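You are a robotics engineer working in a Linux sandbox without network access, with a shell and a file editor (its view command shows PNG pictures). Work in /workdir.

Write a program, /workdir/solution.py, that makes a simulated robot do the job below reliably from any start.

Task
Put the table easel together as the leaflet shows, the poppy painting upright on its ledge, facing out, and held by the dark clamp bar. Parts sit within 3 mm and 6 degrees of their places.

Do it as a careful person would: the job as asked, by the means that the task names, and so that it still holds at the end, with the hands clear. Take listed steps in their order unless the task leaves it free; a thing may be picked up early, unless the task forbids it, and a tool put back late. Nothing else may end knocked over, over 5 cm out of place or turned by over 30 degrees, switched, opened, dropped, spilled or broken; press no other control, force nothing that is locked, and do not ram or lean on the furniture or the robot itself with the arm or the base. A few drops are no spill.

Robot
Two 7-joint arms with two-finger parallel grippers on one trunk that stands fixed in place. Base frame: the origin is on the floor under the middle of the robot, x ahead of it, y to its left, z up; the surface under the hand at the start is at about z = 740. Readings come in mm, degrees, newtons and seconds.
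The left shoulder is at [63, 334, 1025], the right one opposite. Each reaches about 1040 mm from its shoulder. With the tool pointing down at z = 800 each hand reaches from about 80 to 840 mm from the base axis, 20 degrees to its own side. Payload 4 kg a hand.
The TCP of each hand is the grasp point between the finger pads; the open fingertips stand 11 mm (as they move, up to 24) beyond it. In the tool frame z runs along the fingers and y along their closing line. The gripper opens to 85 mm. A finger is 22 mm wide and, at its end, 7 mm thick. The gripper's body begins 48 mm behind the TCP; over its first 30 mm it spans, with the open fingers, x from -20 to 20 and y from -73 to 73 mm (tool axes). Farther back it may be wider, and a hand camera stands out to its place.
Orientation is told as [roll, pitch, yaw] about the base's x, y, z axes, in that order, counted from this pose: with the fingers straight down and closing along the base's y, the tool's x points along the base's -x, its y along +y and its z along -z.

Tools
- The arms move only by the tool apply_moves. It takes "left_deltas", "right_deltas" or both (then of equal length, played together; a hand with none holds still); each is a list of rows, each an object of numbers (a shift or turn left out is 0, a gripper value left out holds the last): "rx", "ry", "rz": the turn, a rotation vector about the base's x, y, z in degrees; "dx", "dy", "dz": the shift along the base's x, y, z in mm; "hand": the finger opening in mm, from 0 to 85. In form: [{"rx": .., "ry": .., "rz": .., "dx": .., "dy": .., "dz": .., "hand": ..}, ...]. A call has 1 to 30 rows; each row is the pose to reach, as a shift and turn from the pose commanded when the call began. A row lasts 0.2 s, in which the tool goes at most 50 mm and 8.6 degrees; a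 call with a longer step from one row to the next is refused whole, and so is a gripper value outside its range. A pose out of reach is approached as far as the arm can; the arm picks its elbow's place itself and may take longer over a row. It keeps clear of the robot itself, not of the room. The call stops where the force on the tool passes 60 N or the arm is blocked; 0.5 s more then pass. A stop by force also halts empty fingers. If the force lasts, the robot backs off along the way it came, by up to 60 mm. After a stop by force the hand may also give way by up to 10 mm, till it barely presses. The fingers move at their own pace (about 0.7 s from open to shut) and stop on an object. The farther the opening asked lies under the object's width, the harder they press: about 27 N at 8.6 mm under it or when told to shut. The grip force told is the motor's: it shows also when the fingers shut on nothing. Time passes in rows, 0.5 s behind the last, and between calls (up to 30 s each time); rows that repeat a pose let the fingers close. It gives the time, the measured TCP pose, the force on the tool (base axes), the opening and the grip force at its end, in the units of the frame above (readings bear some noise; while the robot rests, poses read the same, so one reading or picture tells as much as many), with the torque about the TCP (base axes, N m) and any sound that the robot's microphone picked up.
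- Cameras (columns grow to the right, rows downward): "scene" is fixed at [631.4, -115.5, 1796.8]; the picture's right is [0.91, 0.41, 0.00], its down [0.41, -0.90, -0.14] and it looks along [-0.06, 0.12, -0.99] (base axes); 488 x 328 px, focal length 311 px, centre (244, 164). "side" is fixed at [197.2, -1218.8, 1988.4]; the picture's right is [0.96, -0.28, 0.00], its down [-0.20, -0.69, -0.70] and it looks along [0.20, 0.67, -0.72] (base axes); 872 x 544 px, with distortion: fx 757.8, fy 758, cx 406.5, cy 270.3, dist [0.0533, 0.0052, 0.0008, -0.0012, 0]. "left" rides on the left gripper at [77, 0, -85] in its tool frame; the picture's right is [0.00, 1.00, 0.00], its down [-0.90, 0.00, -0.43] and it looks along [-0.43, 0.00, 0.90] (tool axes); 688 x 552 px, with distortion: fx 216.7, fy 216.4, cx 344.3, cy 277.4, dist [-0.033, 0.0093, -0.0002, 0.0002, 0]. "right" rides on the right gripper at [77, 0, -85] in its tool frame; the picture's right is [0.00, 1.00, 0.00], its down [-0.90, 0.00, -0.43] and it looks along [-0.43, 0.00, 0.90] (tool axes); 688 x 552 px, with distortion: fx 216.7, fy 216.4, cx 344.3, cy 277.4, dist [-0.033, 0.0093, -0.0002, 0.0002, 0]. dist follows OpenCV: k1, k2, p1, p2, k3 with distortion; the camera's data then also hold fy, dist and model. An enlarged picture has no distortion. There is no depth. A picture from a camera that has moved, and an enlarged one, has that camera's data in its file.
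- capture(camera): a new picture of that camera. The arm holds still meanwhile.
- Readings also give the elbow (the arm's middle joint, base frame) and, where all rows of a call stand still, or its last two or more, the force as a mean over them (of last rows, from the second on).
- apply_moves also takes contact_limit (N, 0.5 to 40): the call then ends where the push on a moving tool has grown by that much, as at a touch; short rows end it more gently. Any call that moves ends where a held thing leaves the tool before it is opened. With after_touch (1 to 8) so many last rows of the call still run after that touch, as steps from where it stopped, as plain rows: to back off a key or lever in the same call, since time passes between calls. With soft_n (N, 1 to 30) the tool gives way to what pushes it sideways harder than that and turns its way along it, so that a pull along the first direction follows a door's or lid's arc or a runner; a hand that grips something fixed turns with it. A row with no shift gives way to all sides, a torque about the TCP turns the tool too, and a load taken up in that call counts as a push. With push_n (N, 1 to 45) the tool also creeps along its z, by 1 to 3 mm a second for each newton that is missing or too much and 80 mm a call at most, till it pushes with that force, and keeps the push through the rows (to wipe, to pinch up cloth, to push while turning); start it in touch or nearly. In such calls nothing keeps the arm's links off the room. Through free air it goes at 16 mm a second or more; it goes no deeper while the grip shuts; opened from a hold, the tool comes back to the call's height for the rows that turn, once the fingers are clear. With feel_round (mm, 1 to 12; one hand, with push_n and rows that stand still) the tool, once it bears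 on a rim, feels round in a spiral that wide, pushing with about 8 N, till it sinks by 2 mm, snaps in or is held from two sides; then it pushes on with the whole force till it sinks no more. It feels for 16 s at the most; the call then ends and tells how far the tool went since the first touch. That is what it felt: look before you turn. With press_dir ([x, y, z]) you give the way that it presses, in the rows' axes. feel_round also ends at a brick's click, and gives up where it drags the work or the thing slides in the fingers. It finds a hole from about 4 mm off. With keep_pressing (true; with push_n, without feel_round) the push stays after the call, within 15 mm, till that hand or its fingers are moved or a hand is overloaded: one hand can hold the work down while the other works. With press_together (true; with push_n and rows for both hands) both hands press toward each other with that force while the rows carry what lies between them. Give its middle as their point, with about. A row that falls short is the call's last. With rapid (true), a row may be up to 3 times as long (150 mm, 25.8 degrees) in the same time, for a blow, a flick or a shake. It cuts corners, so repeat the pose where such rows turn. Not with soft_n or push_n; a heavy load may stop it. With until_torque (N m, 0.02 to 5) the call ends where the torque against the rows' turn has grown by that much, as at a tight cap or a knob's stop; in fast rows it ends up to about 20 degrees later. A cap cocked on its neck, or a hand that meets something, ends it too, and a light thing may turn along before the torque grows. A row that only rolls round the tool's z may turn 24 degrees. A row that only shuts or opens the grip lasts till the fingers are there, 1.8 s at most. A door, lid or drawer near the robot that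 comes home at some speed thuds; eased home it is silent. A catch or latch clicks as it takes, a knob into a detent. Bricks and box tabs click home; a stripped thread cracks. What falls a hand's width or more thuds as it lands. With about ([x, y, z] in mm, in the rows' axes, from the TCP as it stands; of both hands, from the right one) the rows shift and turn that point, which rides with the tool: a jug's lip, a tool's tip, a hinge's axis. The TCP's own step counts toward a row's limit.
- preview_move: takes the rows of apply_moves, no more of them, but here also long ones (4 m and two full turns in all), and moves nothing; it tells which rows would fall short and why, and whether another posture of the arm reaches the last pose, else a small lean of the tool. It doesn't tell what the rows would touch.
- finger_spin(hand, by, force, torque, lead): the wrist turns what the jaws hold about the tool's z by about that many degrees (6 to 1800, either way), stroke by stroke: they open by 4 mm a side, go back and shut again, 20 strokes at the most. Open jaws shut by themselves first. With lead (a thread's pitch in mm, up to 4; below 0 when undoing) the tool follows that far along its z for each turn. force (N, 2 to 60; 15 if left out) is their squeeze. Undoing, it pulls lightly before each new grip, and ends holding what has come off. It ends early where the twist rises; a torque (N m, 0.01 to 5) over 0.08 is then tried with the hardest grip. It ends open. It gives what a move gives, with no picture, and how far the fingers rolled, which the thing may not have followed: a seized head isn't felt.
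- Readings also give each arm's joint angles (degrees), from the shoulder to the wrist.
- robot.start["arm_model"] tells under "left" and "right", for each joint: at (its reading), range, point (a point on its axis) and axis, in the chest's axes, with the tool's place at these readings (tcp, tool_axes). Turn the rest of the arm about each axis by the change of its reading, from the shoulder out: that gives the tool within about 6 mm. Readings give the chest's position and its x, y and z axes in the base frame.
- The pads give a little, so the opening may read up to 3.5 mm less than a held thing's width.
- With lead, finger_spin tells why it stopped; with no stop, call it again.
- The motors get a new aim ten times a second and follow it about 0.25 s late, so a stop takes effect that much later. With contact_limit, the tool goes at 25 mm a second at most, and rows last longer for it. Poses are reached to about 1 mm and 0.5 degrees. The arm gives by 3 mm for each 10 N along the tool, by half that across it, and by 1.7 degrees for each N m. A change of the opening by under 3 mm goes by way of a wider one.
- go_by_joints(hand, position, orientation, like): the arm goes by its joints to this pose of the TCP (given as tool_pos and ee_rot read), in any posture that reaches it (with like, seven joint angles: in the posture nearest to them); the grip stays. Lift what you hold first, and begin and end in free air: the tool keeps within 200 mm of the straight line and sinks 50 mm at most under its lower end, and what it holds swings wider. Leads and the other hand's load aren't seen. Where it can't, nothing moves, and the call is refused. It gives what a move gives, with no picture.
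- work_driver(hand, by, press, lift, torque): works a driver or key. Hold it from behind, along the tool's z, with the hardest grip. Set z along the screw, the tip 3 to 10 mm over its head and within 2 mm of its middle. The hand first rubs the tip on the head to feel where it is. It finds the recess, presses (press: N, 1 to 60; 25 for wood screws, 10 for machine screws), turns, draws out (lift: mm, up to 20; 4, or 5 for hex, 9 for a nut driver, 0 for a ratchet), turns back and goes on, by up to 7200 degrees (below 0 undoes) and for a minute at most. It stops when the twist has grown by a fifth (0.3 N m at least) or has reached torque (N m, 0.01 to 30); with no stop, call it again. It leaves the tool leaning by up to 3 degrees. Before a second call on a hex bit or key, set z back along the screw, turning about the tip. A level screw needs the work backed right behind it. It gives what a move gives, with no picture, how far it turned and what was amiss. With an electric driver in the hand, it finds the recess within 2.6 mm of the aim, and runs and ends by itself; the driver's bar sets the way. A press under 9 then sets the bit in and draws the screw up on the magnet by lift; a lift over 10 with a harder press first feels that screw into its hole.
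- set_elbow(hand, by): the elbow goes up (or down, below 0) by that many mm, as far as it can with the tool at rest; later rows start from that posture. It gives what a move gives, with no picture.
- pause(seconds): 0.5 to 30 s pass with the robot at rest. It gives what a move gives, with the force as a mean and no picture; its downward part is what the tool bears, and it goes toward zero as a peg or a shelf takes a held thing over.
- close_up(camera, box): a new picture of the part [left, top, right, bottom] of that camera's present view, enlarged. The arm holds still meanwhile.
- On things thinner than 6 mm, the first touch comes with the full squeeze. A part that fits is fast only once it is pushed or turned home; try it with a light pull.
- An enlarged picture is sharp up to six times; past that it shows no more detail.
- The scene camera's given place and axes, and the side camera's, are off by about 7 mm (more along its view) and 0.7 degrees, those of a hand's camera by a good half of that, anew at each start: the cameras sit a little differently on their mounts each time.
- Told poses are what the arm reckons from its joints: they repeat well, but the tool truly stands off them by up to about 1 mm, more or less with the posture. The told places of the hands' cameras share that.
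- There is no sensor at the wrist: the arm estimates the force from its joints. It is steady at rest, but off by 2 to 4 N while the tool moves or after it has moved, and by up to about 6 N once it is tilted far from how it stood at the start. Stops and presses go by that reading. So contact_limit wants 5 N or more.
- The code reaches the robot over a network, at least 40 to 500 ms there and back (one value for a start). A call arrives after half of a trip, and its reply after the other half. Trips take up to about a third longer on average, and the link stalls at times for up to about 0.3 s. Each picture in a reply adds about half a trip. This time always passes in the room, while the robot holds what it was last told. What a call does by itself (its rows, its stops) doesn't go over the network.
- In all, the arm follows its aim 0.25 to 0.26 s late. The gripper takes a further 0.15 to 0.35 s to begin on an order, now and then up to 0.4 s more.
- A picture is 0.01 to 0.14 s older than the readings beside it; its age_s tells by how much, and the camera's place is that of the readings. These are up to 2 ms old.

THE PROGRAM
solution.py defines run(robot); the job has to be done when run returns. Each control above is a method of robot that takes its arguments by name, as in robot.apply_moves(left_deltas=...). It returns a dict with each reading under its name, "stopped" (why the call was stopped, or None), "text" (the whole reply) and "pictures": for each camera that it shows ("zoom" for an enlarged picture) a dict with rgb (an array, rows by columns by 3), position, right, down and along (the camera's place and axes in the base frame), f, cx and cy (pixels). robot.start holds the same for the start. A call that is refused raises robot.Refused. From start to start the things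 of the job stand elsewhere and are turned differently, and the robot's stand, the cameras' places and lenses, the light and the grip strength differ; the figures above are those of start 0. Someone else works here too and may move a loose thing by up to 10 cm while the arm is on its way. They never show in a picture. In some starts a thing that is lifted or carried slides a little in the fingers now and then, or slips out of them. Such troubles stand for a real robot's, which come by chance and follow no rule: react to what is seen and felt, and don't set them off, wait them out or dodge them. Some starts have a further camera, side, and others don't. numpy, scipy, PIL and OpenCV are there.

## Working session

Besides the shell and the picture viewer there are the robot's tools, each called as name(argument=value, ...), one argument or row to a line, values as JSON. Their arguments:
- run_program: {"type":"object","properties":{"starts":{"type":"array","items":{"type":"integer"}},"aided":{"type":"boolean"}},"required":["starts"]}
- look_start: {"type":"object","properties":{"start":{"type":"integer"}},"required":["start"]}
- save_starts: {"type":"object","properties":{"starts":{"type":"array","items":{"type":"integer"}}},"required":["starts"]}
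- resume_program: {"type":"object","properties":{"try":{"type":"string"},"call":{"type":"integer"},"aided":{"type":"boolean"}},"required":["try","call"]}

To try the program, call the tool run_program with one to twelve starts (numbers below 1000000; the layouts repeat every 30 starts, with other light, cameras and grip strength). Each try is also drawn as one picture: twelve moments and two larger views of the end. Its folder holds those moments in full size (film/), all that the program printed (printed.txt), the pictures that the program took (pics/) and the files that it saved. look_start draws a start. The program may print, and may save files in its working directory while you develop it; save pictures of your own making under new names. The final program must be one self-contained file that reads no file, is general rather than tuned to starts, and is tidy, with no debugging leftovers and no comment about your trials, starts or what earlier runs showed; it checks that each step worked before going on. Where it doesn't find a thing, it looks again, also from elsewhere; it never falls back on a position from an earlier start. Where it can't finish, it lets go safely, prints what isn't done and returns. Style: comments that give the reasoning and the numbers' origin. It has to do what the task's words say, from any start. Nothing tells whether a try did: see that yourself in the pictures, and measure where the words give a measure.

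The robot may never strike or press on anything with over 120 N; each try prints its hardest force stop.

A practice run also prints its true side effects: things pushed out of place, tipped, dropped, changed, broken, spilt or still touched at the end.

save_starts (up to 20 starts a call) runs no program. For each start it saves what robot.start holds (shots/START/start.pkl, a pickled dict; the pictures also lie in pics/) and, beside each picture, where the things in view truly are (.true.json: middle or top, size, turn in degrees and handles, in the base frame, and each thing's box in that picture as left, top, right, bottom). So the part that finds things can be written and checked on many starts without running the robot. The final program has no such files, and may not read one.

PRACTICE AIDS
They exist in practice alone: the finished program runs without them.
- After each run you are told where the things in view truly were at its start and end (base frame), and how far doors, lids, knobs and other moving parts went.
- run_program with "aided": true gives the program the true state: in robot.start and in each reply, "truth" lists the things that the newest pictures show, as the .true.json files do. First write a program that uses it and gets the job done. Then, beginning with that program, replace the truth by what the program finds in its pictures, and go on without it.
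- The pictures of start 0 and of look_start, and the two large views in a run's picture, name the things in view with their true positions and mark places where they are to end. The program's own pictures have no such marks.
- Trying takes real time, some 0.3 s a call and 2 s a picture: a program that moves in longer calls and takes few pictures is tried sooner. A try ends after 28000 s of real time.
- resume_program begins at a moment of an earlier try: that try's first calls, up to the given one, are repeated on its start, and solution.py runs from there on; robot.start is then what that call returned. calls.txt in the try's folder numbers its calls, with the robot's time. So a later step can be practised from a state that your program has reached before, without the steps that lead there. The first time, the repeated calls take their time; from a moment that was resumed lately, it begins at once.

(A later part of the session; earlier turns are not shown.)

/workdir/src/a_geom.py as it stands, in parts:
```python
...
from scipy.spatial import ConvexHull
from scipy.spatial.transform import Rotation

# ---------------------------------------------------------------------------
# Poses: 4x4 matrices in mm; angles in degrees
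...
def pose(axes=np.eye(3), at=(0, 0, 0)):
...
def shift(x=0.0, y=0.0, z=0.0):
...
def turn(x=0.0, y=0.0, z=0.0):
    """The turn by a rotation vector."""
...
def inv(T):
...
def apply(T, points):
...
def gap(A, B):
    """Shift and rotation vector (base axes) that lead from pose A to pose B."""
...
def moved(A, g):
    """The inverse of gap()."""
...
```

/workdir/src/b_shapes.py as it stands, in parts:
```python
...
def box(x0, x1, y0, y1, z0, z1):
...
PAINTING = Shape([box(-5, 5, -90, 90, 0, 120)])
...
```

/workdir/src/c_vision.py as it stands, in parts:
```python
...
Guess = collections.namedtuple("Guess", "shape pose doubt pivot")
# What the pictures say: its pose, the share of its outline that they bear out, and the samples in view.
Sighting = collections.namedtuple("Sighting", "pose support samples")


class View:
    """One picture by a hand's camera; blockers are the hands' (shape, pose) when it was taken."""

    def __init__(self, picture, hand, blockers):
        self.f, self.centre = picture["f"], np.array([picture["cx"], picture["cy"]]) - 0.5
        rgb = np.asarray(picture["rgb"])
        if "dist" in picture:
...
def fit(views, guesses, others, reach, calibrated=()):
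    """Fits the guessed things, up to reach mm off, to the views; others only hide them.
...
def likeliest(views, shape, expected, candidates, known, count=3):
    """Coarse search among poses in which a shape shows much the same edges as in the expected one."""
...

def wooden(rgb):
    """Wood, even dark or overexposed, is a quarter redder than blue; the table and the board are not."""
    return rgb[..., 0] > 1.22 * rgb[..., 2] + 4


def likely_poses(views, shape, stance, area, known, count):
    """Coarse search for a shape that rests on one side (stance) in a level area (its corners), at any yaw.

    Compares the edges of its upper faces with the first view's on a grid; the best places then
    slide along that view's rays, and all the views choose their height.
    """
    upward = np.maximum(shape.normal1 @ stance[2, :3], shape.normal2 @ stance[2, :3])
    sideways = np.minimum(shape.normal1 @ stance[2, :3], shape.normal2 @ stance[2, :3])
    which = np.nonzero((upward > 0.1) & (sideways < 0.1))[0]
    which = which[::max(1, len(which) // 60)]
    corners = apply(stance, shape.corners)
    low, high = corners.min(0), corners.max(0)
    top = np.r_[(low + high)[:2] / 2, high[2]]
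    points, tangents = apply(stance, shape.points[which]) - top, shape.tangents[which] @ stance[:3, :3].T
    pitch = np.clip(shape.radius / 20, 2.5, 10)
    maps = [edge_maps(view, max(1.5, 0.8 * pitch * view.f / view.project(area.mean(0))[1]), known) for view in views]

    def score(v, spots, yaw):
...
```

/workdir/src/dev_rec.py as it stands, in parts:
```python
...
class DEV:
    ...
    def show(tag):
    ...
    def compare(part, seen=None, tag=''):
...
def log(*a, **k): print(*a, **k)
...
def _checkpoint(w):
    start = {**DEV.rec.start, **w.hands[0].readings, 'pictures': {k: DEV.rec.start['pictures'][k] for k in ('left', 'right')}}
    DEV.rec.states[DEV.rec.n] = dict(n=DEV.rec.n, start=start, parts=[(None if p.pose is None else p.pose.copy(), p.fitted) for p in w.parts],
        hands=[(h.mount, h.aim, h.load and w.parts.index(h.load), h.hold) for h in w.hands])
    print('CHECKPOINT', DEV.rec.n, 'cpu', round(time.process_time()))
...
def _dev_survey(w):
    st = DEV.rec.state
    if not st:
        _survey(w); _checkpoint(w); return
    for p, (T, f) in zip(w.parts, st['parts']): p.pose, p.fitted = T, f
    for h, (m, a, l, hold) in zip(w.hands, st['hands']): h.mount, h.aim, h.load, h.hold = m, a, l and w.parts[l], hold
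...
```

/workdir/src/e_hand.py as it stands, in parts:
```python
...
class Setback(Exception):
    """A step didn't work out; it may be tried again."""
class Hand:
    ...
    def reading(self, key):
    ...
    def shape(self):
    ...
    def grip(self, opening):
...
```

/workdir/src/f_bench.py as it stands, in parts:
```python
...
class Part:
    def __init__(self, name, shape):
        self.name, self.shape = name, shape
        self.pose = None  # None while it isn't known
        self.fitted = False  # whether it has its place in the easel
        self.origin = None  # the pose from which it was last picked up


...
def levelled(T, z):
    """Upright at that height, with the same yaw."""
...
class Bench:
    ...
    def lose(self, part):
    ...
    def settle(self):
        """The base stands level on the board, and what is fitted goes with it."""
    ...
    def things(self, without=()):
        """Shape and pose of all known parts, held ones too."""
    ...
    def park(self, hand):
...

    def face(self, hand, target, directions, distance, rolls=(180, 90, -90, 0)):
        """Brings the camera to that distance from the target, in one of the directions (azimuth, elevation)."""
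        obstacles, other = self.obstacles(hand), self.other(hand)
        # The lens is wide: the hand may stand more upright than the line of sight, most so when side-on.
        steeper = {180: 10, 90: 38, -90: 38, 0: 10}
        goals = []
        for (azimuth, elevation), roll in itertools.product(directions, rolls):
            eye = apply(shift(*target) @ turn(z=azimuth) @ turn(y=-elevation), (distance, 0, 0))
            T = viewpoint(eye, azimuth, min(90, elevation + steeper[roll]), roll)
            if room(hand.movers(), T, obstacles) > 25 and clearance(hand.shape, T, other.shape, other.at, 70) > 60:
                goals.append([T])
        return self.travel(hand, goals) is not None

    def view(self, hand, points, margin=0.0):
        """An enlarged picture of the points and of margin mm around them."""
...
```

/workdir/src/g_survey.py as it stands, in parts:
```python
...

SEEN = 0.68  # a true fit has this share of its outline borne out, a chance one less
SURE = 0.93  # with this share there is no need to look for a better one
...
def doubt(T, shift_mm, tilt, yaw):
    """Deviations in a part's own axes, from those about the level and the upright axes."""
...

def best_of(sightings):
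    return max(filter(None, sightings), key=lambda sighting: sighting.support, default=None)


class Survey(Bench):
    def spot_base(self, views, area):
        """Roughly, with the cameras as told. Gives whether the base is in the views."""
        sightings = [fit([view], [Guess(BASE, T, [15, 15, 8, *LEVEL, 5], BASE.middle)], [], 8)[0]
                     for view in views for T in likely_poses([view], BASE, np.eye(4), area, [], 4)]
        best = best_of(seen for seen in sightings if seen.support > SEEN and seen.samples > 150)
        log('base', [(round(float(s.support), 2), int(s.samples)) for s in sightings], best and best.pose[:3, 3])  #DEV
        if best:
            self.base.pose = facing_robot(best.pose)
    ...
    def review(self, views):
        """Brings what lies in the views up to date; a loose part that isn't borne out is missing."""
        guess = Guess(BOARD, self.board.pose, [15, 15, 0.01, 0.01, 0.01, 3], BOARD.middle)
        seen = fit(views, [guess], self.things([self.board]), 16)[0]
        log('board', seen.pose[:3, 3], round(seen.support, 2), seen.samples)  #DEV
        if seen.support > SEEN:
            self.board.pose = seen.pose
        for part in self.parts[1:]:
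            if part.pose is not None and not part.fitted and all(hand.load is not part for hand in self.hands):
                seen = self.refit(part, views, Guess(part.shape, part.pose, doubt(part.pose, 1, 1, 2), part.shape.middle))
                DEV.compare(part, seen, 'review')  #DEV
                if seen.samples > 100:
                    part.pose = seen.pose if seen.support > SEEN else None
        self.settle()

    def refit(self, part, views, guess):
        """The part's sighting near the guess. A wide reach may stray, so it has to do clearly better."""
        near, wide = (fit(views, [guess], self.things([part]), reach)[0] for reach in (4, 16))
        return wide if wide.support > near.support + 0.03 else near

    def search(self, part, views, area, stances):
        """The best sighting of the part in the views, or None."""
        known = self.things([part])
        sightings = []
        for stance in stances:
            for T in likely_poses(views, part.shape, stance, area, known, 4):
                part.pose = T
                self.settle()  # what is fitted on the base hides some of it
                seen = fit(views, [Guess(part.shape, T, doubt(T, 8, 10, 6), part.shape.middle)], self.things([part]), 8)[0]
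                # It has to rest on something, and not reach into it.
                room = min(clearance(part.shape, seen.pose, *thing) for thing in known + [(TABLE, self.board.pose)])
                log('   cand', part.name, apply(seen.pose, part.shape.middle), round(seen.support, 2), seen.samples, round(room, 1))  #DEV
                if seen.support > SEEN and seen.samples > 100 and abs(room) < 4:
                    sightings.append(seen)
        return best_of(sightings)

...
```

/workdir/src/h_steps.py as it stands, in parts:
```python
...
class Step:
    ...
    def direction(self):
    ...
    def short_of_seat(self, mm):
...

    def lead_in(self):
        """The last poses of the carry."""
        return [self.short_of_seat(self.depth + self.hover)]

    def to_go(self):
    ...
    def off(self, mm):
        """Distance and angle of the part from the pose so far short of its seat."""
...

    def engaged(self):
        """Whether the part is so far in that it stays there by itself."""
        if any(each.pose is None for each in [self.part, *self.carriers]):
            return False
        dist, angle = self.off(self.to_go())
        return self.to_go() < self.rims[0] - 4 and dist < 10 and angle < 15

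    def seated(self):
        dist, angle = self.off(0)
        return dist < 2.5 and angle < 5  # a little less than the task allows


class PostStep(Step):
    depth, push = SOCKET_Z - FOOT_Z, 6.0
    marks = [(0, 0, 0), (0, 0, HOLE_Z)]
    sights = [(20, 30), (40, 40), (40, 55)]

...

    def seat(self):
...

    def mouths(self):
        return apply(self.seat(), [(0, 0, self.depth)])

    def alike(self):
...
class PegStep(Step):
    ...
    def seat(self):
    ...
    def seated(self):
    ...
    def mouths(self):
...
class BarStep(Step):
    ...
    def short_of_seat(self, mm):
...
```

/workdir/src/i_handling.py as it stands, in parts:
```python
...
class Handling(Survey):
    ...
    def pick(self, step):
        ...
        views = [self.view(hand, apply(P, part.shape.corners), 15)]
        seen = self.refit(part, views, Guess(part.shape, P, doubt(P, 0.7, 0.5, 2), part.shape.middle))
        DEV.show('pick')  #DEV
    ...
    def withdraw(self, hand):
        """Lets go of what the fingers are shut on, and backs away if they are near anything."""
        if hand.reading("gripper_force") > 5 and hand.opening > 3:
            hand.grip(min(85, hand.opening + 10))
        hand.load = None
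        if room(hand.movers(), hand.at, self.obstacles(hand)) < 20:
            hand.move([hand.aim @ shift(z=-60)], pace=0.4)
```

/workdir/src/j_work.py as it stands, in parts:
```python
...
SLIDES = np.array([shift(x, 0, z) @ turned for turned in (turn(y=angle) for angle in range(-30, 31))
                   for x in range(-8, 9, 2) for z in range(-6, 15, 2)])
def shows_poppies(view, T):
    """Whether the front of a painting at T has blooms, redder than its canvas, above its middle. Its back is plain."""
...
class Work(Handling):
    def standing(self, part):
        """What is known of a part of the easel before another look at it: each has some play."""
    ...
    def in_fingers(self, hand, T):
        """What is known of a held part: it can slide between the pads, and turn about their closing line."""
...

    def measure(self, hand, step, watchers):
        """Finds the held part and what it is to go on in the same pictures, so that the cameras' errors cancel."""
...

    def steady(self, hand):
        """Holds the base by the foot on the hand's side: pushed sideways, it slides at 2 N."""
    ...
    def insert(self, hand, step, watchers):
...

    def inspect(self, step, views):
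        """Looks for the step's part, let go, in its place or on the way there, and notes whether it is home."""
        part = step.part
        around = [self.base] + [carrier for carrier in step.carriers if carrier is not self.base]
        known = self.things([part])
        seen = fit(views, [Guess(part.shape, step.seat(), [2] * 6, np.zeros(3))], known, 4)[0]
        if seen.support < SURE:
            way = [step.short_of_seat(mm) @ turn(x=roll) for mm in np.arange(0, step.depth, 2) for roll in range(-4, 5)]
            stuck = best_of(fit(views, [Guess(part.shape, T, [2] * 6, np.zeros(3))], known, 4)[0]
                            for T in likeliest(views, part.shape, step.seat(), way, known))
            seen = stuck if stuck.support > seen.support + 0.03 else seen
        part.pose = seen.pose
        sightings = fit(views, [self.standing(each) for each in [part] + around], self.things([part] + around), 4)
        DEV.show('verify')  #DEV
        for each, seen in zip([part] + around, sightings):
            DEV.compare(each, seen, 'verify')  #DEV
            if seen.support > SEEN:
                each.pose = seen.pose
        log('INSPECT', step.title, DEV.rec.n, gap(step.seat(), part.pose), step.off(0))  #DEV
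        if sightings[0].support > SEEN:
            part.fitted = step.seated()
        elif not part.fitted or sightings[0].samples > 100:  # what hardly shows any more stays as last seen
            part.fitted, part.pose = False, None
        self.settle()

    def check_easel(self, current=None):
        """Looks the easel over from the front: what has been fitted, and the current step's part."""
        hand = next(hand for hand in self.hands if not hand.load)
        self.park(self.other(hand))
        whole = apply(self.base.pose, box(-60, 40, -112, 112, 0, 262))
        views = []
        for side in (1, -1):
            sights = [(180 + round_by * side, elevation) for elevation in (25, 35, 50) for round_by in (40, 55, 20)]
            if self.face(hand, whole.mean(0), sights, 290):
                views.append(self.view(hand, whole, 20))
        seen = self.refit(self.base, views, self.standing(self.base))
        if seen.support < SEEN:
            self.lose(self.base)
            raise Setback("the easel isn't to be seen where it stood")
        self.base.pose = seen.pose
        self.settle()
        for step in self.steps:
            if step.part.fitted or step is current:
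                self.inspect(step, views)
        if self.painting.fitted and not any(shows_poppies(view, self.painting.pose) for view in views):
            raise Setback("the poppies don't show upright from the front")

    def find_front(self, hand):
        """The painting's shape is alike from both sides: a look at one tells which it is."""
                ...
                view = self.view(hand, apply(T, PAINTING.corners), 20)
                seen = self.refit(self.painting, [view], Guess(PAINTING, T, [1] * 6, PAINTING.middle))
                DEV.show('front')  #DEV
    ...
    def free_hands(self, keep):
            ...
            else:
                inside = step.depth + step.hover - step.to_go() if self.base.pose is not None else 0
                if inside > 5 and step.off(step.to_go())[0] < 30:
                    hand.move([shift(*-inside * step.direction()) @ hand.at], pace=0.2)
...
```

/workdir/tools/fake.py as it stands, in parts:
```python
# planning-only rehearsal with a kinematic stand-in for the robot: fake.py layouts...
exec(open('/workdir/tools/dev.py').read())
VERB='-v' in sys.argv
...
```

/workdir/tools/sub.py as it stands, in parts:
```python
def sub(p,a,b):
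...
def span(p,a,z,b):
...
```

```bash
cd /workdir && cp -r src src_bak027 && cat tools/sub.py && python3 -c "import mujoco" 2>&1 | tail -1; python3 - <<'EOF'
import sys; sys.path.insert(0,'/workdir/tools')
from sub import *
# --- vision
sub('c_vision.py','''def wooden(rgb):''','''def locate(views, guess, others, candidates=()):
    """The best sighting of one thing. A fit may lock onto neighbouring edges, so a poor one is begun anew.

    That is with a wider reach, and from the likeliest of many poses: within the guess's doubt, and those given.
    """
    first = fit(views, [guess], others, 4)[0]
    if first.support > SURE or first.samples < 20:
        return first
    about = guess.pose @ shift(*guess.pivot)
    spread = [about @ moved(np.eye(4), g) @ inv(shift(*guess.pivot)) for g in SCATTER * guess.doubt]
    starts = likeliest(views, guess.shape, guess.pose, spread + list(candidates), others)
    second = best_of(fit(views, [guess], others, 16) + [fit(views, [guess._replace(pose=T)], others, 2)[0] for T in starts])
    return second if second.support > first.support + 0.03 else first  # these may stray: they must do clearly better


def wooden(rgb):''')
sub('c_vision.py','''Sighting = collections.namedtuple("Sighting", "pose support samples")
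''','''Sighting = collections.namedtuple("Sighting", "pose support samples")
SEEN = 0.68  # a true fit has this share of its outline borne out, a chance one less
SURE = 0.93  # with this share there is no need to look for a better one
SCATTER = (qmc.Halton(6, scramble=False).random(1000) - 0.5) * 3.5  # evenly spread, with a deviation of 1


def best_of(sightings):
    return max(filter(None, sightings), key=lambda sighting: sighting.support, default=None)
''')
sub('a_geom.py','''import Rotation
''','''import Rotation
from scipy.stats import qmc
''')
sub('c_vision.py','''    which = np.nonzero((upward > 0.1) & (sideways < 0.1))[0]
''','''    # The painting is so thin that its whole outline shows, and its slate edge hardly stands out from the board.
    which = np.nonzero((upward > 0.1) & (sideways < 0.1) | (shape is PAINTING) & (shape.points[:, 0] < -4.9))[0]
''')
# --- survey
span('g_survey.py','SEEN = 0.68','LEVEL = ','')
span('g_survey.py','def best_of','class Survey','')
span('g_survey.py','    def refit','    def search','')
sub('g_survey.py','''                seen = self.refit(part, views, Guess(part.shape, part.pose, doubt(part.pose, 1, 1, 2), part.shape.middle))
''','''                guess = Guess(part.shape, part.pose, doubt(part.pose, 1, 1, 2), part.shape.middle)
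                seen = locate(views, guess, self.things([part]))
''')
sub('i_handling.py','''self.refit(part, views, Guess(part.shape, P, doubt(P, 0.7, 0.5, 2), part.shape.middle))''','''locate(views, Guess(part.shape, P, doubt(P, 0.7, 0.5, 2), part.shape.middle), self.things([part]))''')
sub('i_handling.py','''        if hand.reading("gripper_force") > 5 and hand.opening > 3:
            hand.grip(min(85, hand.opening + 10))
        hand.load = None
''','''        hand.load = None
        if hand.reading("gripper_force") > 5 or hand.opening < 3:
            hand.grip(min(85, hand.opening + 10))
''')
EOF
sed -n 1,22p src/g_survey.py; cat tools/dev.py | head -60
```

```text
def sub(p,a,b):
    p='/workdir/src/'+p; s=open(p).read(); assert s.count(a)==1,(p,a,s.count(a)); open(p,'w').write(s.replace(a,b))
def span(p,a,z,b):
    s=open('/workdir/src/'+p).read(); i=s.index(a); sub(p,s[i:s.index(z,i)],b)
# ---------------------------------------------------------------------------
# Finding things
# ---------------------------------------------------------------------------

LEVEL = [0.1, 0.1]  # doubt in roll and pitch for what stands on the table

# The sides on which a part may rest, the usual one first.
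STANCES = {BASE: [np.eye(4)], POST: [turn(x=90), turn(y=90)], PEG: [np.eye(4), turn(x=-90)],
           LEDGE: [np.eye(4)], CLAMP: [np.eye(4)], RAIL: [np.eye(4), turn(y=90)], PAINTING: [np.eye(4)]}


def doubt(T, shift_mm, tilt, yaw):
    """Deviations in a part's own axes, from those about the level and the upright axes."""
    return np.r_[[shift_mm] * 3, np.where(np.abs(T[2, :3]) > 0.7, yaw, tilt)]


class Survey(Bench):
    def spot_base(self, views, area):
        """Roughly, with the cameras as told. Gives whether the base is in the views."""
        sightings = [fit([view], [Guess(BASE, T, [15, 15, 8, *LEVEL, 5], BASE.middle)], [], 8)[0]
                     for view in views for T in likely_poses([view], BASE, np.eye(4), area, [], 4)]
        best = best_of(seen for seen in sightings if seen.support > SEEN and seen.samples > 150)
import pickle,time,sys,json,glob
for _f in sorted(glob.glob('/workdir/src/[a-z]_*.py')): exec(compile(open(_f).read(),_f,'exec'))
if 'run' not in globals(): run=None
RESUME=STOP=None
exec(open('/workdir/src/dev_rec.py').read())
def overlay(view,things,others=[],k=1,tag=''):
    im=cv2.resize(view.rgb.clip(0,255).astype(np.uint8),None,fx=k,fy=k,interpolation=cv2.INTER_CUBIC)
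    for i,(s,T) in enumerate(things):
        w,p,o=visible_edges(view,s,T,others+things[:i]+things[i+1:])
        px=(view.project(apply(T,p))[0]+.5)*k-.5
        for q,oo in zip(px,o): cv2.circle(im,tuple(np.round(q*16).astype(int)),12,(0,255,0) if oo else (255,0,255),-1,cv2.LINE_AA,4)
    cv2.putText(im,tag,(5,18),0,.6,(0,255,255),2)
    return im
def mont(ims,cols,out):
    ims=list(ims);H=max(i.shape[0] for i in ims);W=max(i.shape[1] for i in ims)
    ims=[np.pad(i,((0,H-i.shape[0]),(0,W-i.shape[1]),(0,0))) for i in ims]
    while len(ims)%cols: ims.append(ims[0]*0)
    cv2.imwrite(out,np.vstack([np.hstack(ims[i:i+cols]) for i in range(0,len(ims),cols)])[...,::-1])
def truth(s):
    th={}
    for f in sorted(glob.glob(f'/workdir/shots/{s%30}/pics/*.true.json')):
        for t in json.load(open(f))['things']: th[(t['name'],tuple(t['centre']))]=t
    return list(th.values())
```

```bash
cd /workdir && python3 -c "import mujoco; print(mujoco.__version__)"; python3 - <<'EOF'
import sys; sys.path.insert(0,'/workdir/tools')
from sub import *
# --- bench
sub('f_bench.py','''        self.fitted = False  # whether it has its place in the easel
        self.origin = None  # the pose from which it was last picked up
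''','''        self.place = None  # its pose on the base, once it has been seen home in the easel
        self.origin = None  # the pose from which it was last picked up

    @property
    def fitted(self):
        return self.place is not None
''')
sub('f_bench.py','''        for step in self.steps:
            if step.part.fitted:
                step.part.pose = None if self.base.pose is None else step.seat()
''','''        for part in self.parts:
            if part.fitted:
                part.pose = None if self.base.pose is None else self.base.pose @ part.place
''')
span('f_bench.py','    def face(','        goals = []','''    def face(self, hand, target, directions, distance, rolls=(180, 90, -90, 0), spread=10):
        """Brings the camera to that distance from the target, in one of the directions (azimuth, elevation).

        It then sees spread degrees around the target at least.
        """
        obstacles, other = self.obstacles(hand), self.other(hand)
        # The lens is wide: the hand may stand more upright than the line of sight, most so when side-on.
        steeper = {180: 20 - spread, 90: 48 - spread, -90: 48 - spread, 0: 10}
''')
# --- steps
span('h_steps.py','''    def seated(self):
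        dist, angle''','class PostStep','''    def seated(self):
        """Sideways its joint holds it truer than a picture can tell, so the depth decides. The task allows 3 mm."""
        misses = apply(self.part.pose, self.marks) - apply(self.seat(), self.marks)
        return self.engaged() and np.abs(misses @ self.direction()).max() < 2.2


''')
span('h_steps.py','''    def seated(self):
        return self.off(0)[0] < 2 ''','    def mouths','')
sub('h_steps.py','''    def lead_in(self):
        over =''','''    def seated(self):
        return self.off(0)[0] < 2.8  # nothing holds it sideways

    def lead_in(self):
        over =''')
# --- work
span('j_work.py','    def measure(','    def steady','''    def make_out(self, views, guesses, candidates=()):
        """Finds parts (each with its guess; the first may be at a candidate pose) singly, then all at once.

        So the cameras' errors cancel between them. Notes the poses of those seen, and gives those that
        aren't there; of any but the first, too little may show to tell.
        """
        for part, guess in guesses.items():
            seen = locate(views, guess, self.things([part]), candidates)
            part.pose, candidates = seen.pose if seen.support > SEEN else guess.pose, ()
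        sightings = fit(views, [guess._replace(pose=part.pose) for part, guess in guesses.items()],
                        self.things(guesses), 2)
        DEV.show('measure')  #DEV
        missing = []
        for k, (part, seen) in enumerate(zip(guesses, sightings)):
            DEV.compare(part, seen, f'  moved {gap(guesses[part].pose, seen.pose)}')  #DEV
            if seen.support > SEEN and seen.samples > 20:
                part.pose = seen.pose
            else:
                part.pose = guesses[part].pose
                missing += [part] * (k == 0 or int(seen.samples) > 60)
        for part in guesses:
            if part.fitted:
                part.place = inv(levelled(self.base.pose, self.board.pose[2, 3])) @ part.pose
        return missing

    def measure(self, hand, step, watchers):
        """Finds the held part and what it is to go on in the same pictures."""
        part, expected = hand.load, hand.at @ hand.hold
        views = [self.view(each, step.mouths(), 35) for each in watchers]
        views.append(self.view(watchers[-1], np.vstack([step.mouths(), apply(expected, part.shape.corners)]), 70))
        guesses = {part: self.in_fingers(hand, expected), **{each: self.standing(each) for each in step.carriers}}
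        for each in self.make_out(views, guesses, hand.pads @ SLIDES @ inv(hand.pads) @ expected):
            raise Setback(f"the {each.name} isn't to be seen where it should be")
        log('  rel', gap(step.seat(), part.pose))  #DEV
        hand.hold = inv(hand.at) @ part.pose

''')
span('j_work.py','    def inspect(','    def find_front','''    def inspect(self, step, views):
        """Looks for the step's part, let go, in its place or on the way there, and notes whether it is home."""
        part = step.part
        guesses = {part: Guess(part.shape, step.seat(), [2] * 6, np.zeros(3)),
                   **{each: self.standing(each) for each in [self.base, *step.carriers]}}
        way = [step.short_of_seat(mm) @ turn(x=roll) for mm in np.arange(0, step.depth, 2) for roll in range(-4, 5)]
        if part in self.make_out(views, guesses, way):
            self.lose(part)
        elif step.seated():
            part.place = inv(levelled(self.base.pose, self.board.pose[2, 3])) @ part.pose
        log('INSPECT', step.title, DEV.rec.n, part.pose is not None and (gap(step.seat(), part.pose), step.seated()))  #DEV
        self.settle()

    def check_easel(self, current=None):
        """Looks the easel over from both sides of its front: what has been fitted, and the current step's part."""
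        whole = apply(self.base.pose, box(-60, 40, -112, 112, 0, 262))
        views = []
        for hand in [hand for hand in self.hands if not hand.load]:
            self.park(self.other(hand))
            for rounds in ((60, 70, 80), (30, 0, -30)):
                sights = [(180 - round_by * hand.side, elevation) for elevation in (25, 35, 50) for round_by in rounds]
                if self.face(hand, whole.mean(0), sights, 320, (90, -90, 0), 25):
                    views.append(self.view(hand, whole, 20))
        seen = locate(views, self.standing(self.base), self.things([self.base]))
        if seen.support < SEEN:
            self.lose(self.base)
            raise Setback("the easel isn't to be seen where it stood")
        self.base.pose = seen.pose
        self.settle()
        done = [step for step in self.steps if step.part.fitted]
        missing = self.make_out(views, {part: self.standing(part) for part in [self.base] + [step.part for step in done]})
        log('CHECK', [(step.title, bool(step.seated()), round(float(step.to_go()), 1), round(float(step.off(0)[0]), 1)) for step in done])  #DEV
        for step in [step for step in done if step.part in missing or not step.seated()]:
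            step.part.place = None
            if step.part in missing:
                self.lose(step.part)
        self.settle()
        if current and all(each.pose is not None for each in current.carriers):
            self.inspect(current, views)
        if self.painting.fitted and not any(shows_poppies(view, self.painting.pose) for view in views):
            raise Setback("the poppies don't show upright from the front")

''')
sub('j_work.py','''self.refit(self.painting, [view], Guess(PAINTING, T, [1] * 6, PAINTING.middle))''','''locate([view], Guess(PAINTING, T, [1] * 6, PAINTING.middle), self.things([self.painting]))''')
sub('j_work.py','''                inside = step.depth + step.hover - step.to_go() if self.base.pose is not None else 0
''','''                inside = step.depth + step.hover - step.to_go() if step.known() else 0
''')
sub('h_steps.py','''        if any(each.pose is None for each in [self.part, *self.carriers]):
            return False
''','''        if not self.known():
            return False
''')
sub('h_steps.py','''    def engaged(self):''','''    def known(self):
        return all(each.pose is not None for each in [self.part, *self.carriers])

    def engaged(self):''')
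sub('dev_rec.py','p.pose.copy(), p.fitted)','p.pose.copy(), p.place)')
sub('dev_rec.py','p.pose, p.fitted = T, f','p.pose, p.place = T, (inv(st["parts"][1][0]) @ T if f is True else None if f is False else f)')
EOF
grep -n "fitted = \|refit" src/*.py tools/fake.py; cat tools/fake.py
```

```text
3.10.0
# planning-only rehearsal with a kinematic stand-in for the robot: fake.py layouts...
exec(open('/workdir/tools/dev.py').read())
VERB='-v' in sys.argv
if not VERB: log=lambda *a,**k:(NOTES.append(a[0][:7]+':'+str(a[1])[:1]) if a[0] in('posture change','aside') else None)
DEV.compare=lambda *a,**k:None
def rest(shape,c,yaw,B):
    best=None
    pts=shape.cloud-shape.middle
    for rx in np.arange(-8,8.1,1):
        for ry in np.arange(-30,31,2):
            R=turn(z=yaw)@turn(rx,ry,0); p=apply(R,pts)+np.r_[c[:2],0]-B[:3,3]*(1,1,0)
            h=np.full(len(p),-8.0)
            for s in BOARD.solids:
                m=((p[:,:2]>s.min(0)[:2])&(p[:,:2]<s.max(0)[:2])).all(1); h[m]=np.maximum(h[m],s[:,2].max())
            z=(h-p[:,2]).max()
            if best is None or z<best[0]-1e-6: best=(z,R)
    return shift(c[0],c[1],B[2,3]+best[0])@best[1]@shift(*-shape.middle)
class Fake:
    class Refused(Exception): pass
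    def __init__(s,n):
        s.start=pickle.load(open(f'/workdir/shots/{n%30}/start.pkl','rb')); s.t=0; s.calls=0; s.minroom=99; s.maxstrain=0
    def state(s,h,T,q,o=None):
        r={f'{h.name}_tool_pos':T[:3,3],f'{h.name}_ee_rot':Rotation.from_matrix((T@DOWN)[:3,:3]).as_euler('xyz',degrees=True),f'{h.name}_joint angles':q[0],'stopped':None}
        if o is not None:
            w=0
            if o==0:
                for p in s.w.parts[1:]:
                    if p.pose is None: continue
                    ys=np.arange(-42,42.1,.25); pts=np.array([(x,y,z) for x in (-10,-5,0,5,10) for z in (fingertip(h.opening-10)-.3,fingertip(h.opening)-6) for y in ys])
                    m=p.shape.distance(apply(inv(p.pose)@T,pts))<0
                    if m.any(): w=max(w,np.ptp(pts[m,1]))
            r[f'{h.name}_opening']=o or w; r[f'{h.name}_gripper_force']=0 if o else 25
        if VERB: print('  ',h.name[0],T[:3,3].round(),r[f'{h.name}_ee_rot'].round(),q[0].round(),r.get(f'{h.name}_opening',''))
        return r
    def go(s,kw):
        h=s.w.hands['left_deltas' in kw]; rows=kw[h.name+'_deltas']; q=h.joints; good=True; last=np.zeros(6); st=0
        for r in rows:
            g=np.array([r[k] for k in('dx','dy','dz','rx','ry','rz')]); n=int(1+max(np.linalg.norm((g-last)[:3])/50,np.linalg.norm((g-last)[3:])/9))
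            for i in range(1,n+1):
                T=moved(h.aim,last+(g-last)*i/n); q,ok=h.chain.solve(T,q,4); good&=ok[0]; st=max(st,h.chain.strain(q)[0])
            last=g
        return h,T,q,good,rows,st
    def apply_moves(s,**kw):
        h,T,q,good,rows,st=s.go(kw); s.t+=len(rows)*.2+1; s.calls+=1; s.maxstrain=max(s.maxstrain,st)
        if not good: NOTES.append('SHORT')
        return s.state(h,T,q,rows[-1].get('hand'))
    def preview_move(s,**kw): return {'text':'' if s.go(kw)[3] else 'fall short'}
    def go_by_joints(s,hand,position,orientation,like):
        h=s.w.hands[hand=='left']; s.t+=6; NOTES.append('gbj')
        return s.state(h,pose(Rotation.from_euler('xyz',orientation,degrees=True).as_matrix(),position)@DOWN,np.array([like]))
def fit(views,guesses,*a): return [Sighting(g.pose,1.0,500) for g in guesses]
def shows_poppies(*a): return True
class V: hand=None
class W(Work):
    def view(s,*a): return V
    def find_base(s,v): s.base.pose=s.true[s.base]
    def lose(s,p): s.true[p]=p.pose; Work.lose(s,p)
    def review(s,v): s.board.pose=s.true[s.board]
    def search(s,p,*a): return Sighting(s.true[p],1,500)
    def face(s,*a):
        r=Work.face(s,*a)
        if not r and s.painting.pose is not None: NOTES.append('NOFACE')
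        return r
    def steady(s,h):
        r=Work.steady(s,h)
        if not r: NOTES.append('NOSTEADY')
        return r
    def put_in(s,step,**k): NOTES.append('|'+''.join(x[:2] for x in step.title.split())); _put_in(s,step,**k)
    def survey(s): _survey(s)
class R: n=0
DEV.rec=R
for n in [int(a) for a in sys.argv[1:] if a.isdigit()]:
    NOTES=[]; f=Fake(n); w=f.w=W(f); t=truth(n); t0=time.time()
    get=lambda name:[x for x in t if x['name'].endswith(name)][0]
    E=shift(*get('base')['centre'][:2],748); B=shift(-5)@E
    w.true={w.base:E,w.board:B,w.painting:E@shift(40,-240)}
    for k,sd in enumerate((1,-1)):
        w.true[w.posts[k]]=E@shift(-105,125*sd,15)@turn(x=-90*sd); w.true[w.pegs[k]]=E@shift(-110,51*sd,7)@turn(z=90-90*sd)
    for p in (w.ledge,w.clamp,w.rail):
        x=get(p.name); w.true[p]=rest(p.shape,np.array(x['centre']),x['yaw']+90,B)
    if os.environ.get('TWEAK'): exec(os.environ['TWEAK'])
    try: w.assemble(); res='ok'
    except Setback as e: res=f'FAIL {e}'
    except Exception: traceback.print_exc(); res='CRASH'
    w.stand_back()
    print(n,res,f't={f.t:.0f} calls={f.calls} strain={f.maxstrain:.1f} cpu={time.time()-t0:.0f}',' '.join(NOTES),flush=True)
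```

```bash
cd /workdir && export OMP_NUM_THREADS=1; f() { sed 's/J \[[^]]*\]//; s/; the commanded.*//; s/np.float64//g' | grep -v '^   #' | cut -c1-190; }; (timeout 200 python3 tools/replay.py 027_start0 | grep 'painting' | f | head -10) > /tmp/a.txt & (timeout 60 python3 tools/replay.py 027_start0 from=647 | f | head -6; echo; timeout 100 python3 tools/replay.py 027_start4 from=111 | f | tail -7; echo;  timeout 100 python3 tools/replay.py 027_start8 from=197 | f | grep 'INSPECT\|CHECK\|^The\|replay\|cpu\|Trace\|Error') ; wait; cat /tmp/a.txt
```

```text
grasp top rail 5 10 8
pick top rail [ 530.37 -284.49  763.25] [-0.05 -0.4  -0.06] (1.0, 220) err [0.37 0.51 0.25]
  moved [-0.04 -0.86  0.23  0.03 -0.11 -0.  ] top rail [ 577.42  -38.37 1048.53] [-0.06 -0.01 -1.18] (0.99, 367) err [-0.58 -0.37  1.53]
  moved [-0.54  0.26 -0.    0.15 -0.55  0.55] post [576.57  22.88 881.51] [ 0.16 -0.55 -0.5 ] (1.0, 78) err [ 0.57 -0.12  0.51]
  moved [-1.25  0.72  0.15  0.63 -0.46 -1.18] post [573.86 -97.7  881.65] [ 0.63 -0.46 -2.22] (0.96, 78) err [-1.14 -0.7   0.65]
  rel [ 3.19 -0.21 48.95 -0.06 -0.01  0.02]

    self.settle()
    ~~~~~~~~~~~^^
  File "/workdir/src/f_bench.py", line 72, in settle
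    part.pose = None if self.base.pose is None else self.base.pose @ part.place
                                                    ~~~~~~~~~~~~~~~^~~~~~~~~~~~
ValueError: matmul: Input operand 1 does not have enough dimensions (has 0, gufunc core with signature (n?,k),(k,m?)->(n?,m?) requires 1)
cpu 6 real 5

INSPECT ledge 233 (array([ 0.19,  0.26, -0.39,  0.06, -2.55, -0.31]), np.True_)
Traceback (most recent call last):
ValueError: matmul: Input operand 1 does not have enough dimensions (has 0, gufunc core with signature (n?,k),(k,m?)->(n?,m?) requires 1)
cpu 6 real 5
   cand painting [ 608.9  -274.86  807.47] 0.58 346 -3.7
   cand painting [ 615.17 -275.1   809.42] 0.95 396 0.2
   cand painting [ 805.63 -100.95  790.81] 0.66 325 -10.5
   cand painting [ 608.77 -269.24  807.39] 0.77 388 -4.1
   cand painting [381.03 105.83 800.9 ] 0.5 434 -1.3
   cand painting [577.59 160.7  801.51] 0.42 255 -8.1
   cand painting [376.11 106.06 798.45] 0.5 433 -3.7
   cand painting [559.77 159.82 808.09] 0.49 301 -6.8
found painting [ 615.17 -275.1   809.42] [-0.21 -0.14 -0.07] (0.95, 396) err [ 0.17 -0.1   1.42]
review painting [ 615.17 -275.1   809.42] [-0.21 -0.14 -0.07] (0.0, 0) err [ 0.17 -0.1   1.42]
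```

```bash
cd /workdir && python3 - <<'EOF'
import sys; sys.path.insert(0,'/workdir/tools')
from sub import *
sub('dev_rec.py','(inv(st["parts"][1][0]) @ T if f is True else None if f is False else f)','(f if np.ndim(f) else inv(st["parts"][1][0]) @ T if f else None)')
EOF
export OMP_NUM_THREADS=1; f() { sed 's/J \[[^]]*\]//; s/; the commanded.*//; s/np.float64//g' | grep -v '^   #' | cut -c1-190; }; (timeout 100 python3 tools/replay.py 027_start4 from=111 | f | tail -7; timeout 200 python3 tools/replay.py 027_start1 from=303 | f | tail -7 ) > /tmp/a.txt &  timeout 100 python3 tools/replay.py 027_start8 from=48 | f | grep 'INSPECT\|CHECK\|^The\|replay\|cpu\|Trace\|Error' ; wait; cat /tmp/a.txt
```

```text
INSPECT left post 79 (array([ 0.08,  0.74,  0.84,  0.32, -0.25,  0.73]), np.True_)
CHECKPOINT 79 cpu 8
INSPECT right post 118 (array([-0.13, -1.04,  0.86, -0.2 , -0.15,  2.25]), np.True_)
CHECKPOINT 118 cpu 12
INSPECT left peg 157 (array([ 0.21,  0.02, -0.88, -3.71, -0.17, -0.68]), np.True_)
CHECKPOINT 157 cpu 17
INSPECT right peg 197 (array([ 0.33, -0.96, -0.66,  3.13, -0.14, -0.96]), np.True_)
CHECKPOINT 197 cpu 23
INSPECT ledge 233 (array([ 0.26,  0.15, -1.01,  0.04, -2.58,  0.07]), np.True_)
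CHECKPOINT 233 cpu 32
replay differs at 234: preview_move / apply_moves
cpu 32 real 31
  moved [ 1.88  1.19 -0.7  -4.5  -2.96 -0.26] peg [577.53  31.56 814.27] [-3.42 -3.21 -1.99] (1.0, 104) err [ 0.53 -0.44  0.27]
  moved [ 0.92  0.38  0.06 -0.03 -0.02 -0.34] base [576.78 -35.77 767.4 ] [-0.02  0.17 -0.31] (0.98, 335) err [ 0.78 -0.77  0.4 ]
  moved [ 1.13  0.48 -0.05 -0.38  0.38 -0.61] post [577.16  23.5  881.8 ] [ 0.65  0.18 -2.38] (0.99, 114) err [ 0.16 -1.5   0.8 ]
INSPECT left peg 150 (array([ 0.28,  0.3 , -0.61, -4.14, -3.31,  0.38]), np.True_)
CHECKPOINT 150 cpu 8
replay differs at 157: close_up / apply_moves
cpu 10 real 9
   cand top rail [642.51 -79.98 756.07] 1.0 300 -0.7
   cand top rail [642.51 -79.98 756.07] 1.0 300 -0.7
   cand top rail [ 749.64 -142.7   761.92] 0.41 416 7.8
   cand top rail [ 749.64 -142.7   761.92] 0.41 416 7.8
found top rail [642.51 -79.98 756.07] [   5.16    0.69 -167.7 ] (1.0, 300) err [0.51 0.02 1.07]
replay differs at 320: preview_move / apply_moves
cpu 8 real 8
```

```bash
cd /workdir && python3 - <<'EOF'
import sys; sys.path.insert(0,'/workdir/tools')
from sub import *
sub('g_survey.py','''                seen = fit(views, [Guess(part.shape, T, doubt(T, 8, 10, 6), part.shape.middle)], self.things([part]), 8)[0]
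''','''                guess, others = Guess(part.shape, T, doubt(T, 8, 10, 6), part.shape.middle), self.things([part])
                seen = fit(views, [guess], others, 8)[0]
                if seen.support > 0.55:
                    seen = locate(views, guess._replace(pose=seen.pose, doubt=guess.doubt / 2), others)
''')
EOF
export OMP_NUM_THREADS=1; python3 tools/fake.py 0 6 7 > /tmp/a.txt & python3 tools/fake.py 8 11 3; wait; cat /tmp/a.txt; python3 tools/build.py dev
```

```text
The left post: it had to be set aside first.
8 ok t=562 calls=192 strain=10.3 cpu=41 |lepo aside:[ |lepo |ripo |lepe |ripe |le |pa |clba |tora
11 ok t=560 calls=182 strain=10.5 cpu=41 gbj |lepo |ripo |lepe |ripe |le |pa |clba gbj |tora
3 ok t=539 calls=179 strain=9.6 cpu=33 |lepo |ripo |lepe |ripe |le |pa |clba gbj |tora
0 ok t=548 calls=184 strain=4.6 cpu=46 |lepo |ripo |lepe |ripe |le |pa |clba |tora gbj
6 ok t=542 calls=180 strain=15.2 cpu=37 |lepo posture:l gbj |ripo |lepe |ripe |le |pa |clba gbj |tora
7 ok t=539 calls=181 strain=9.5 cpu=35 |lepo |ripo |lepe |ripe |le |pa |clba |tora
```

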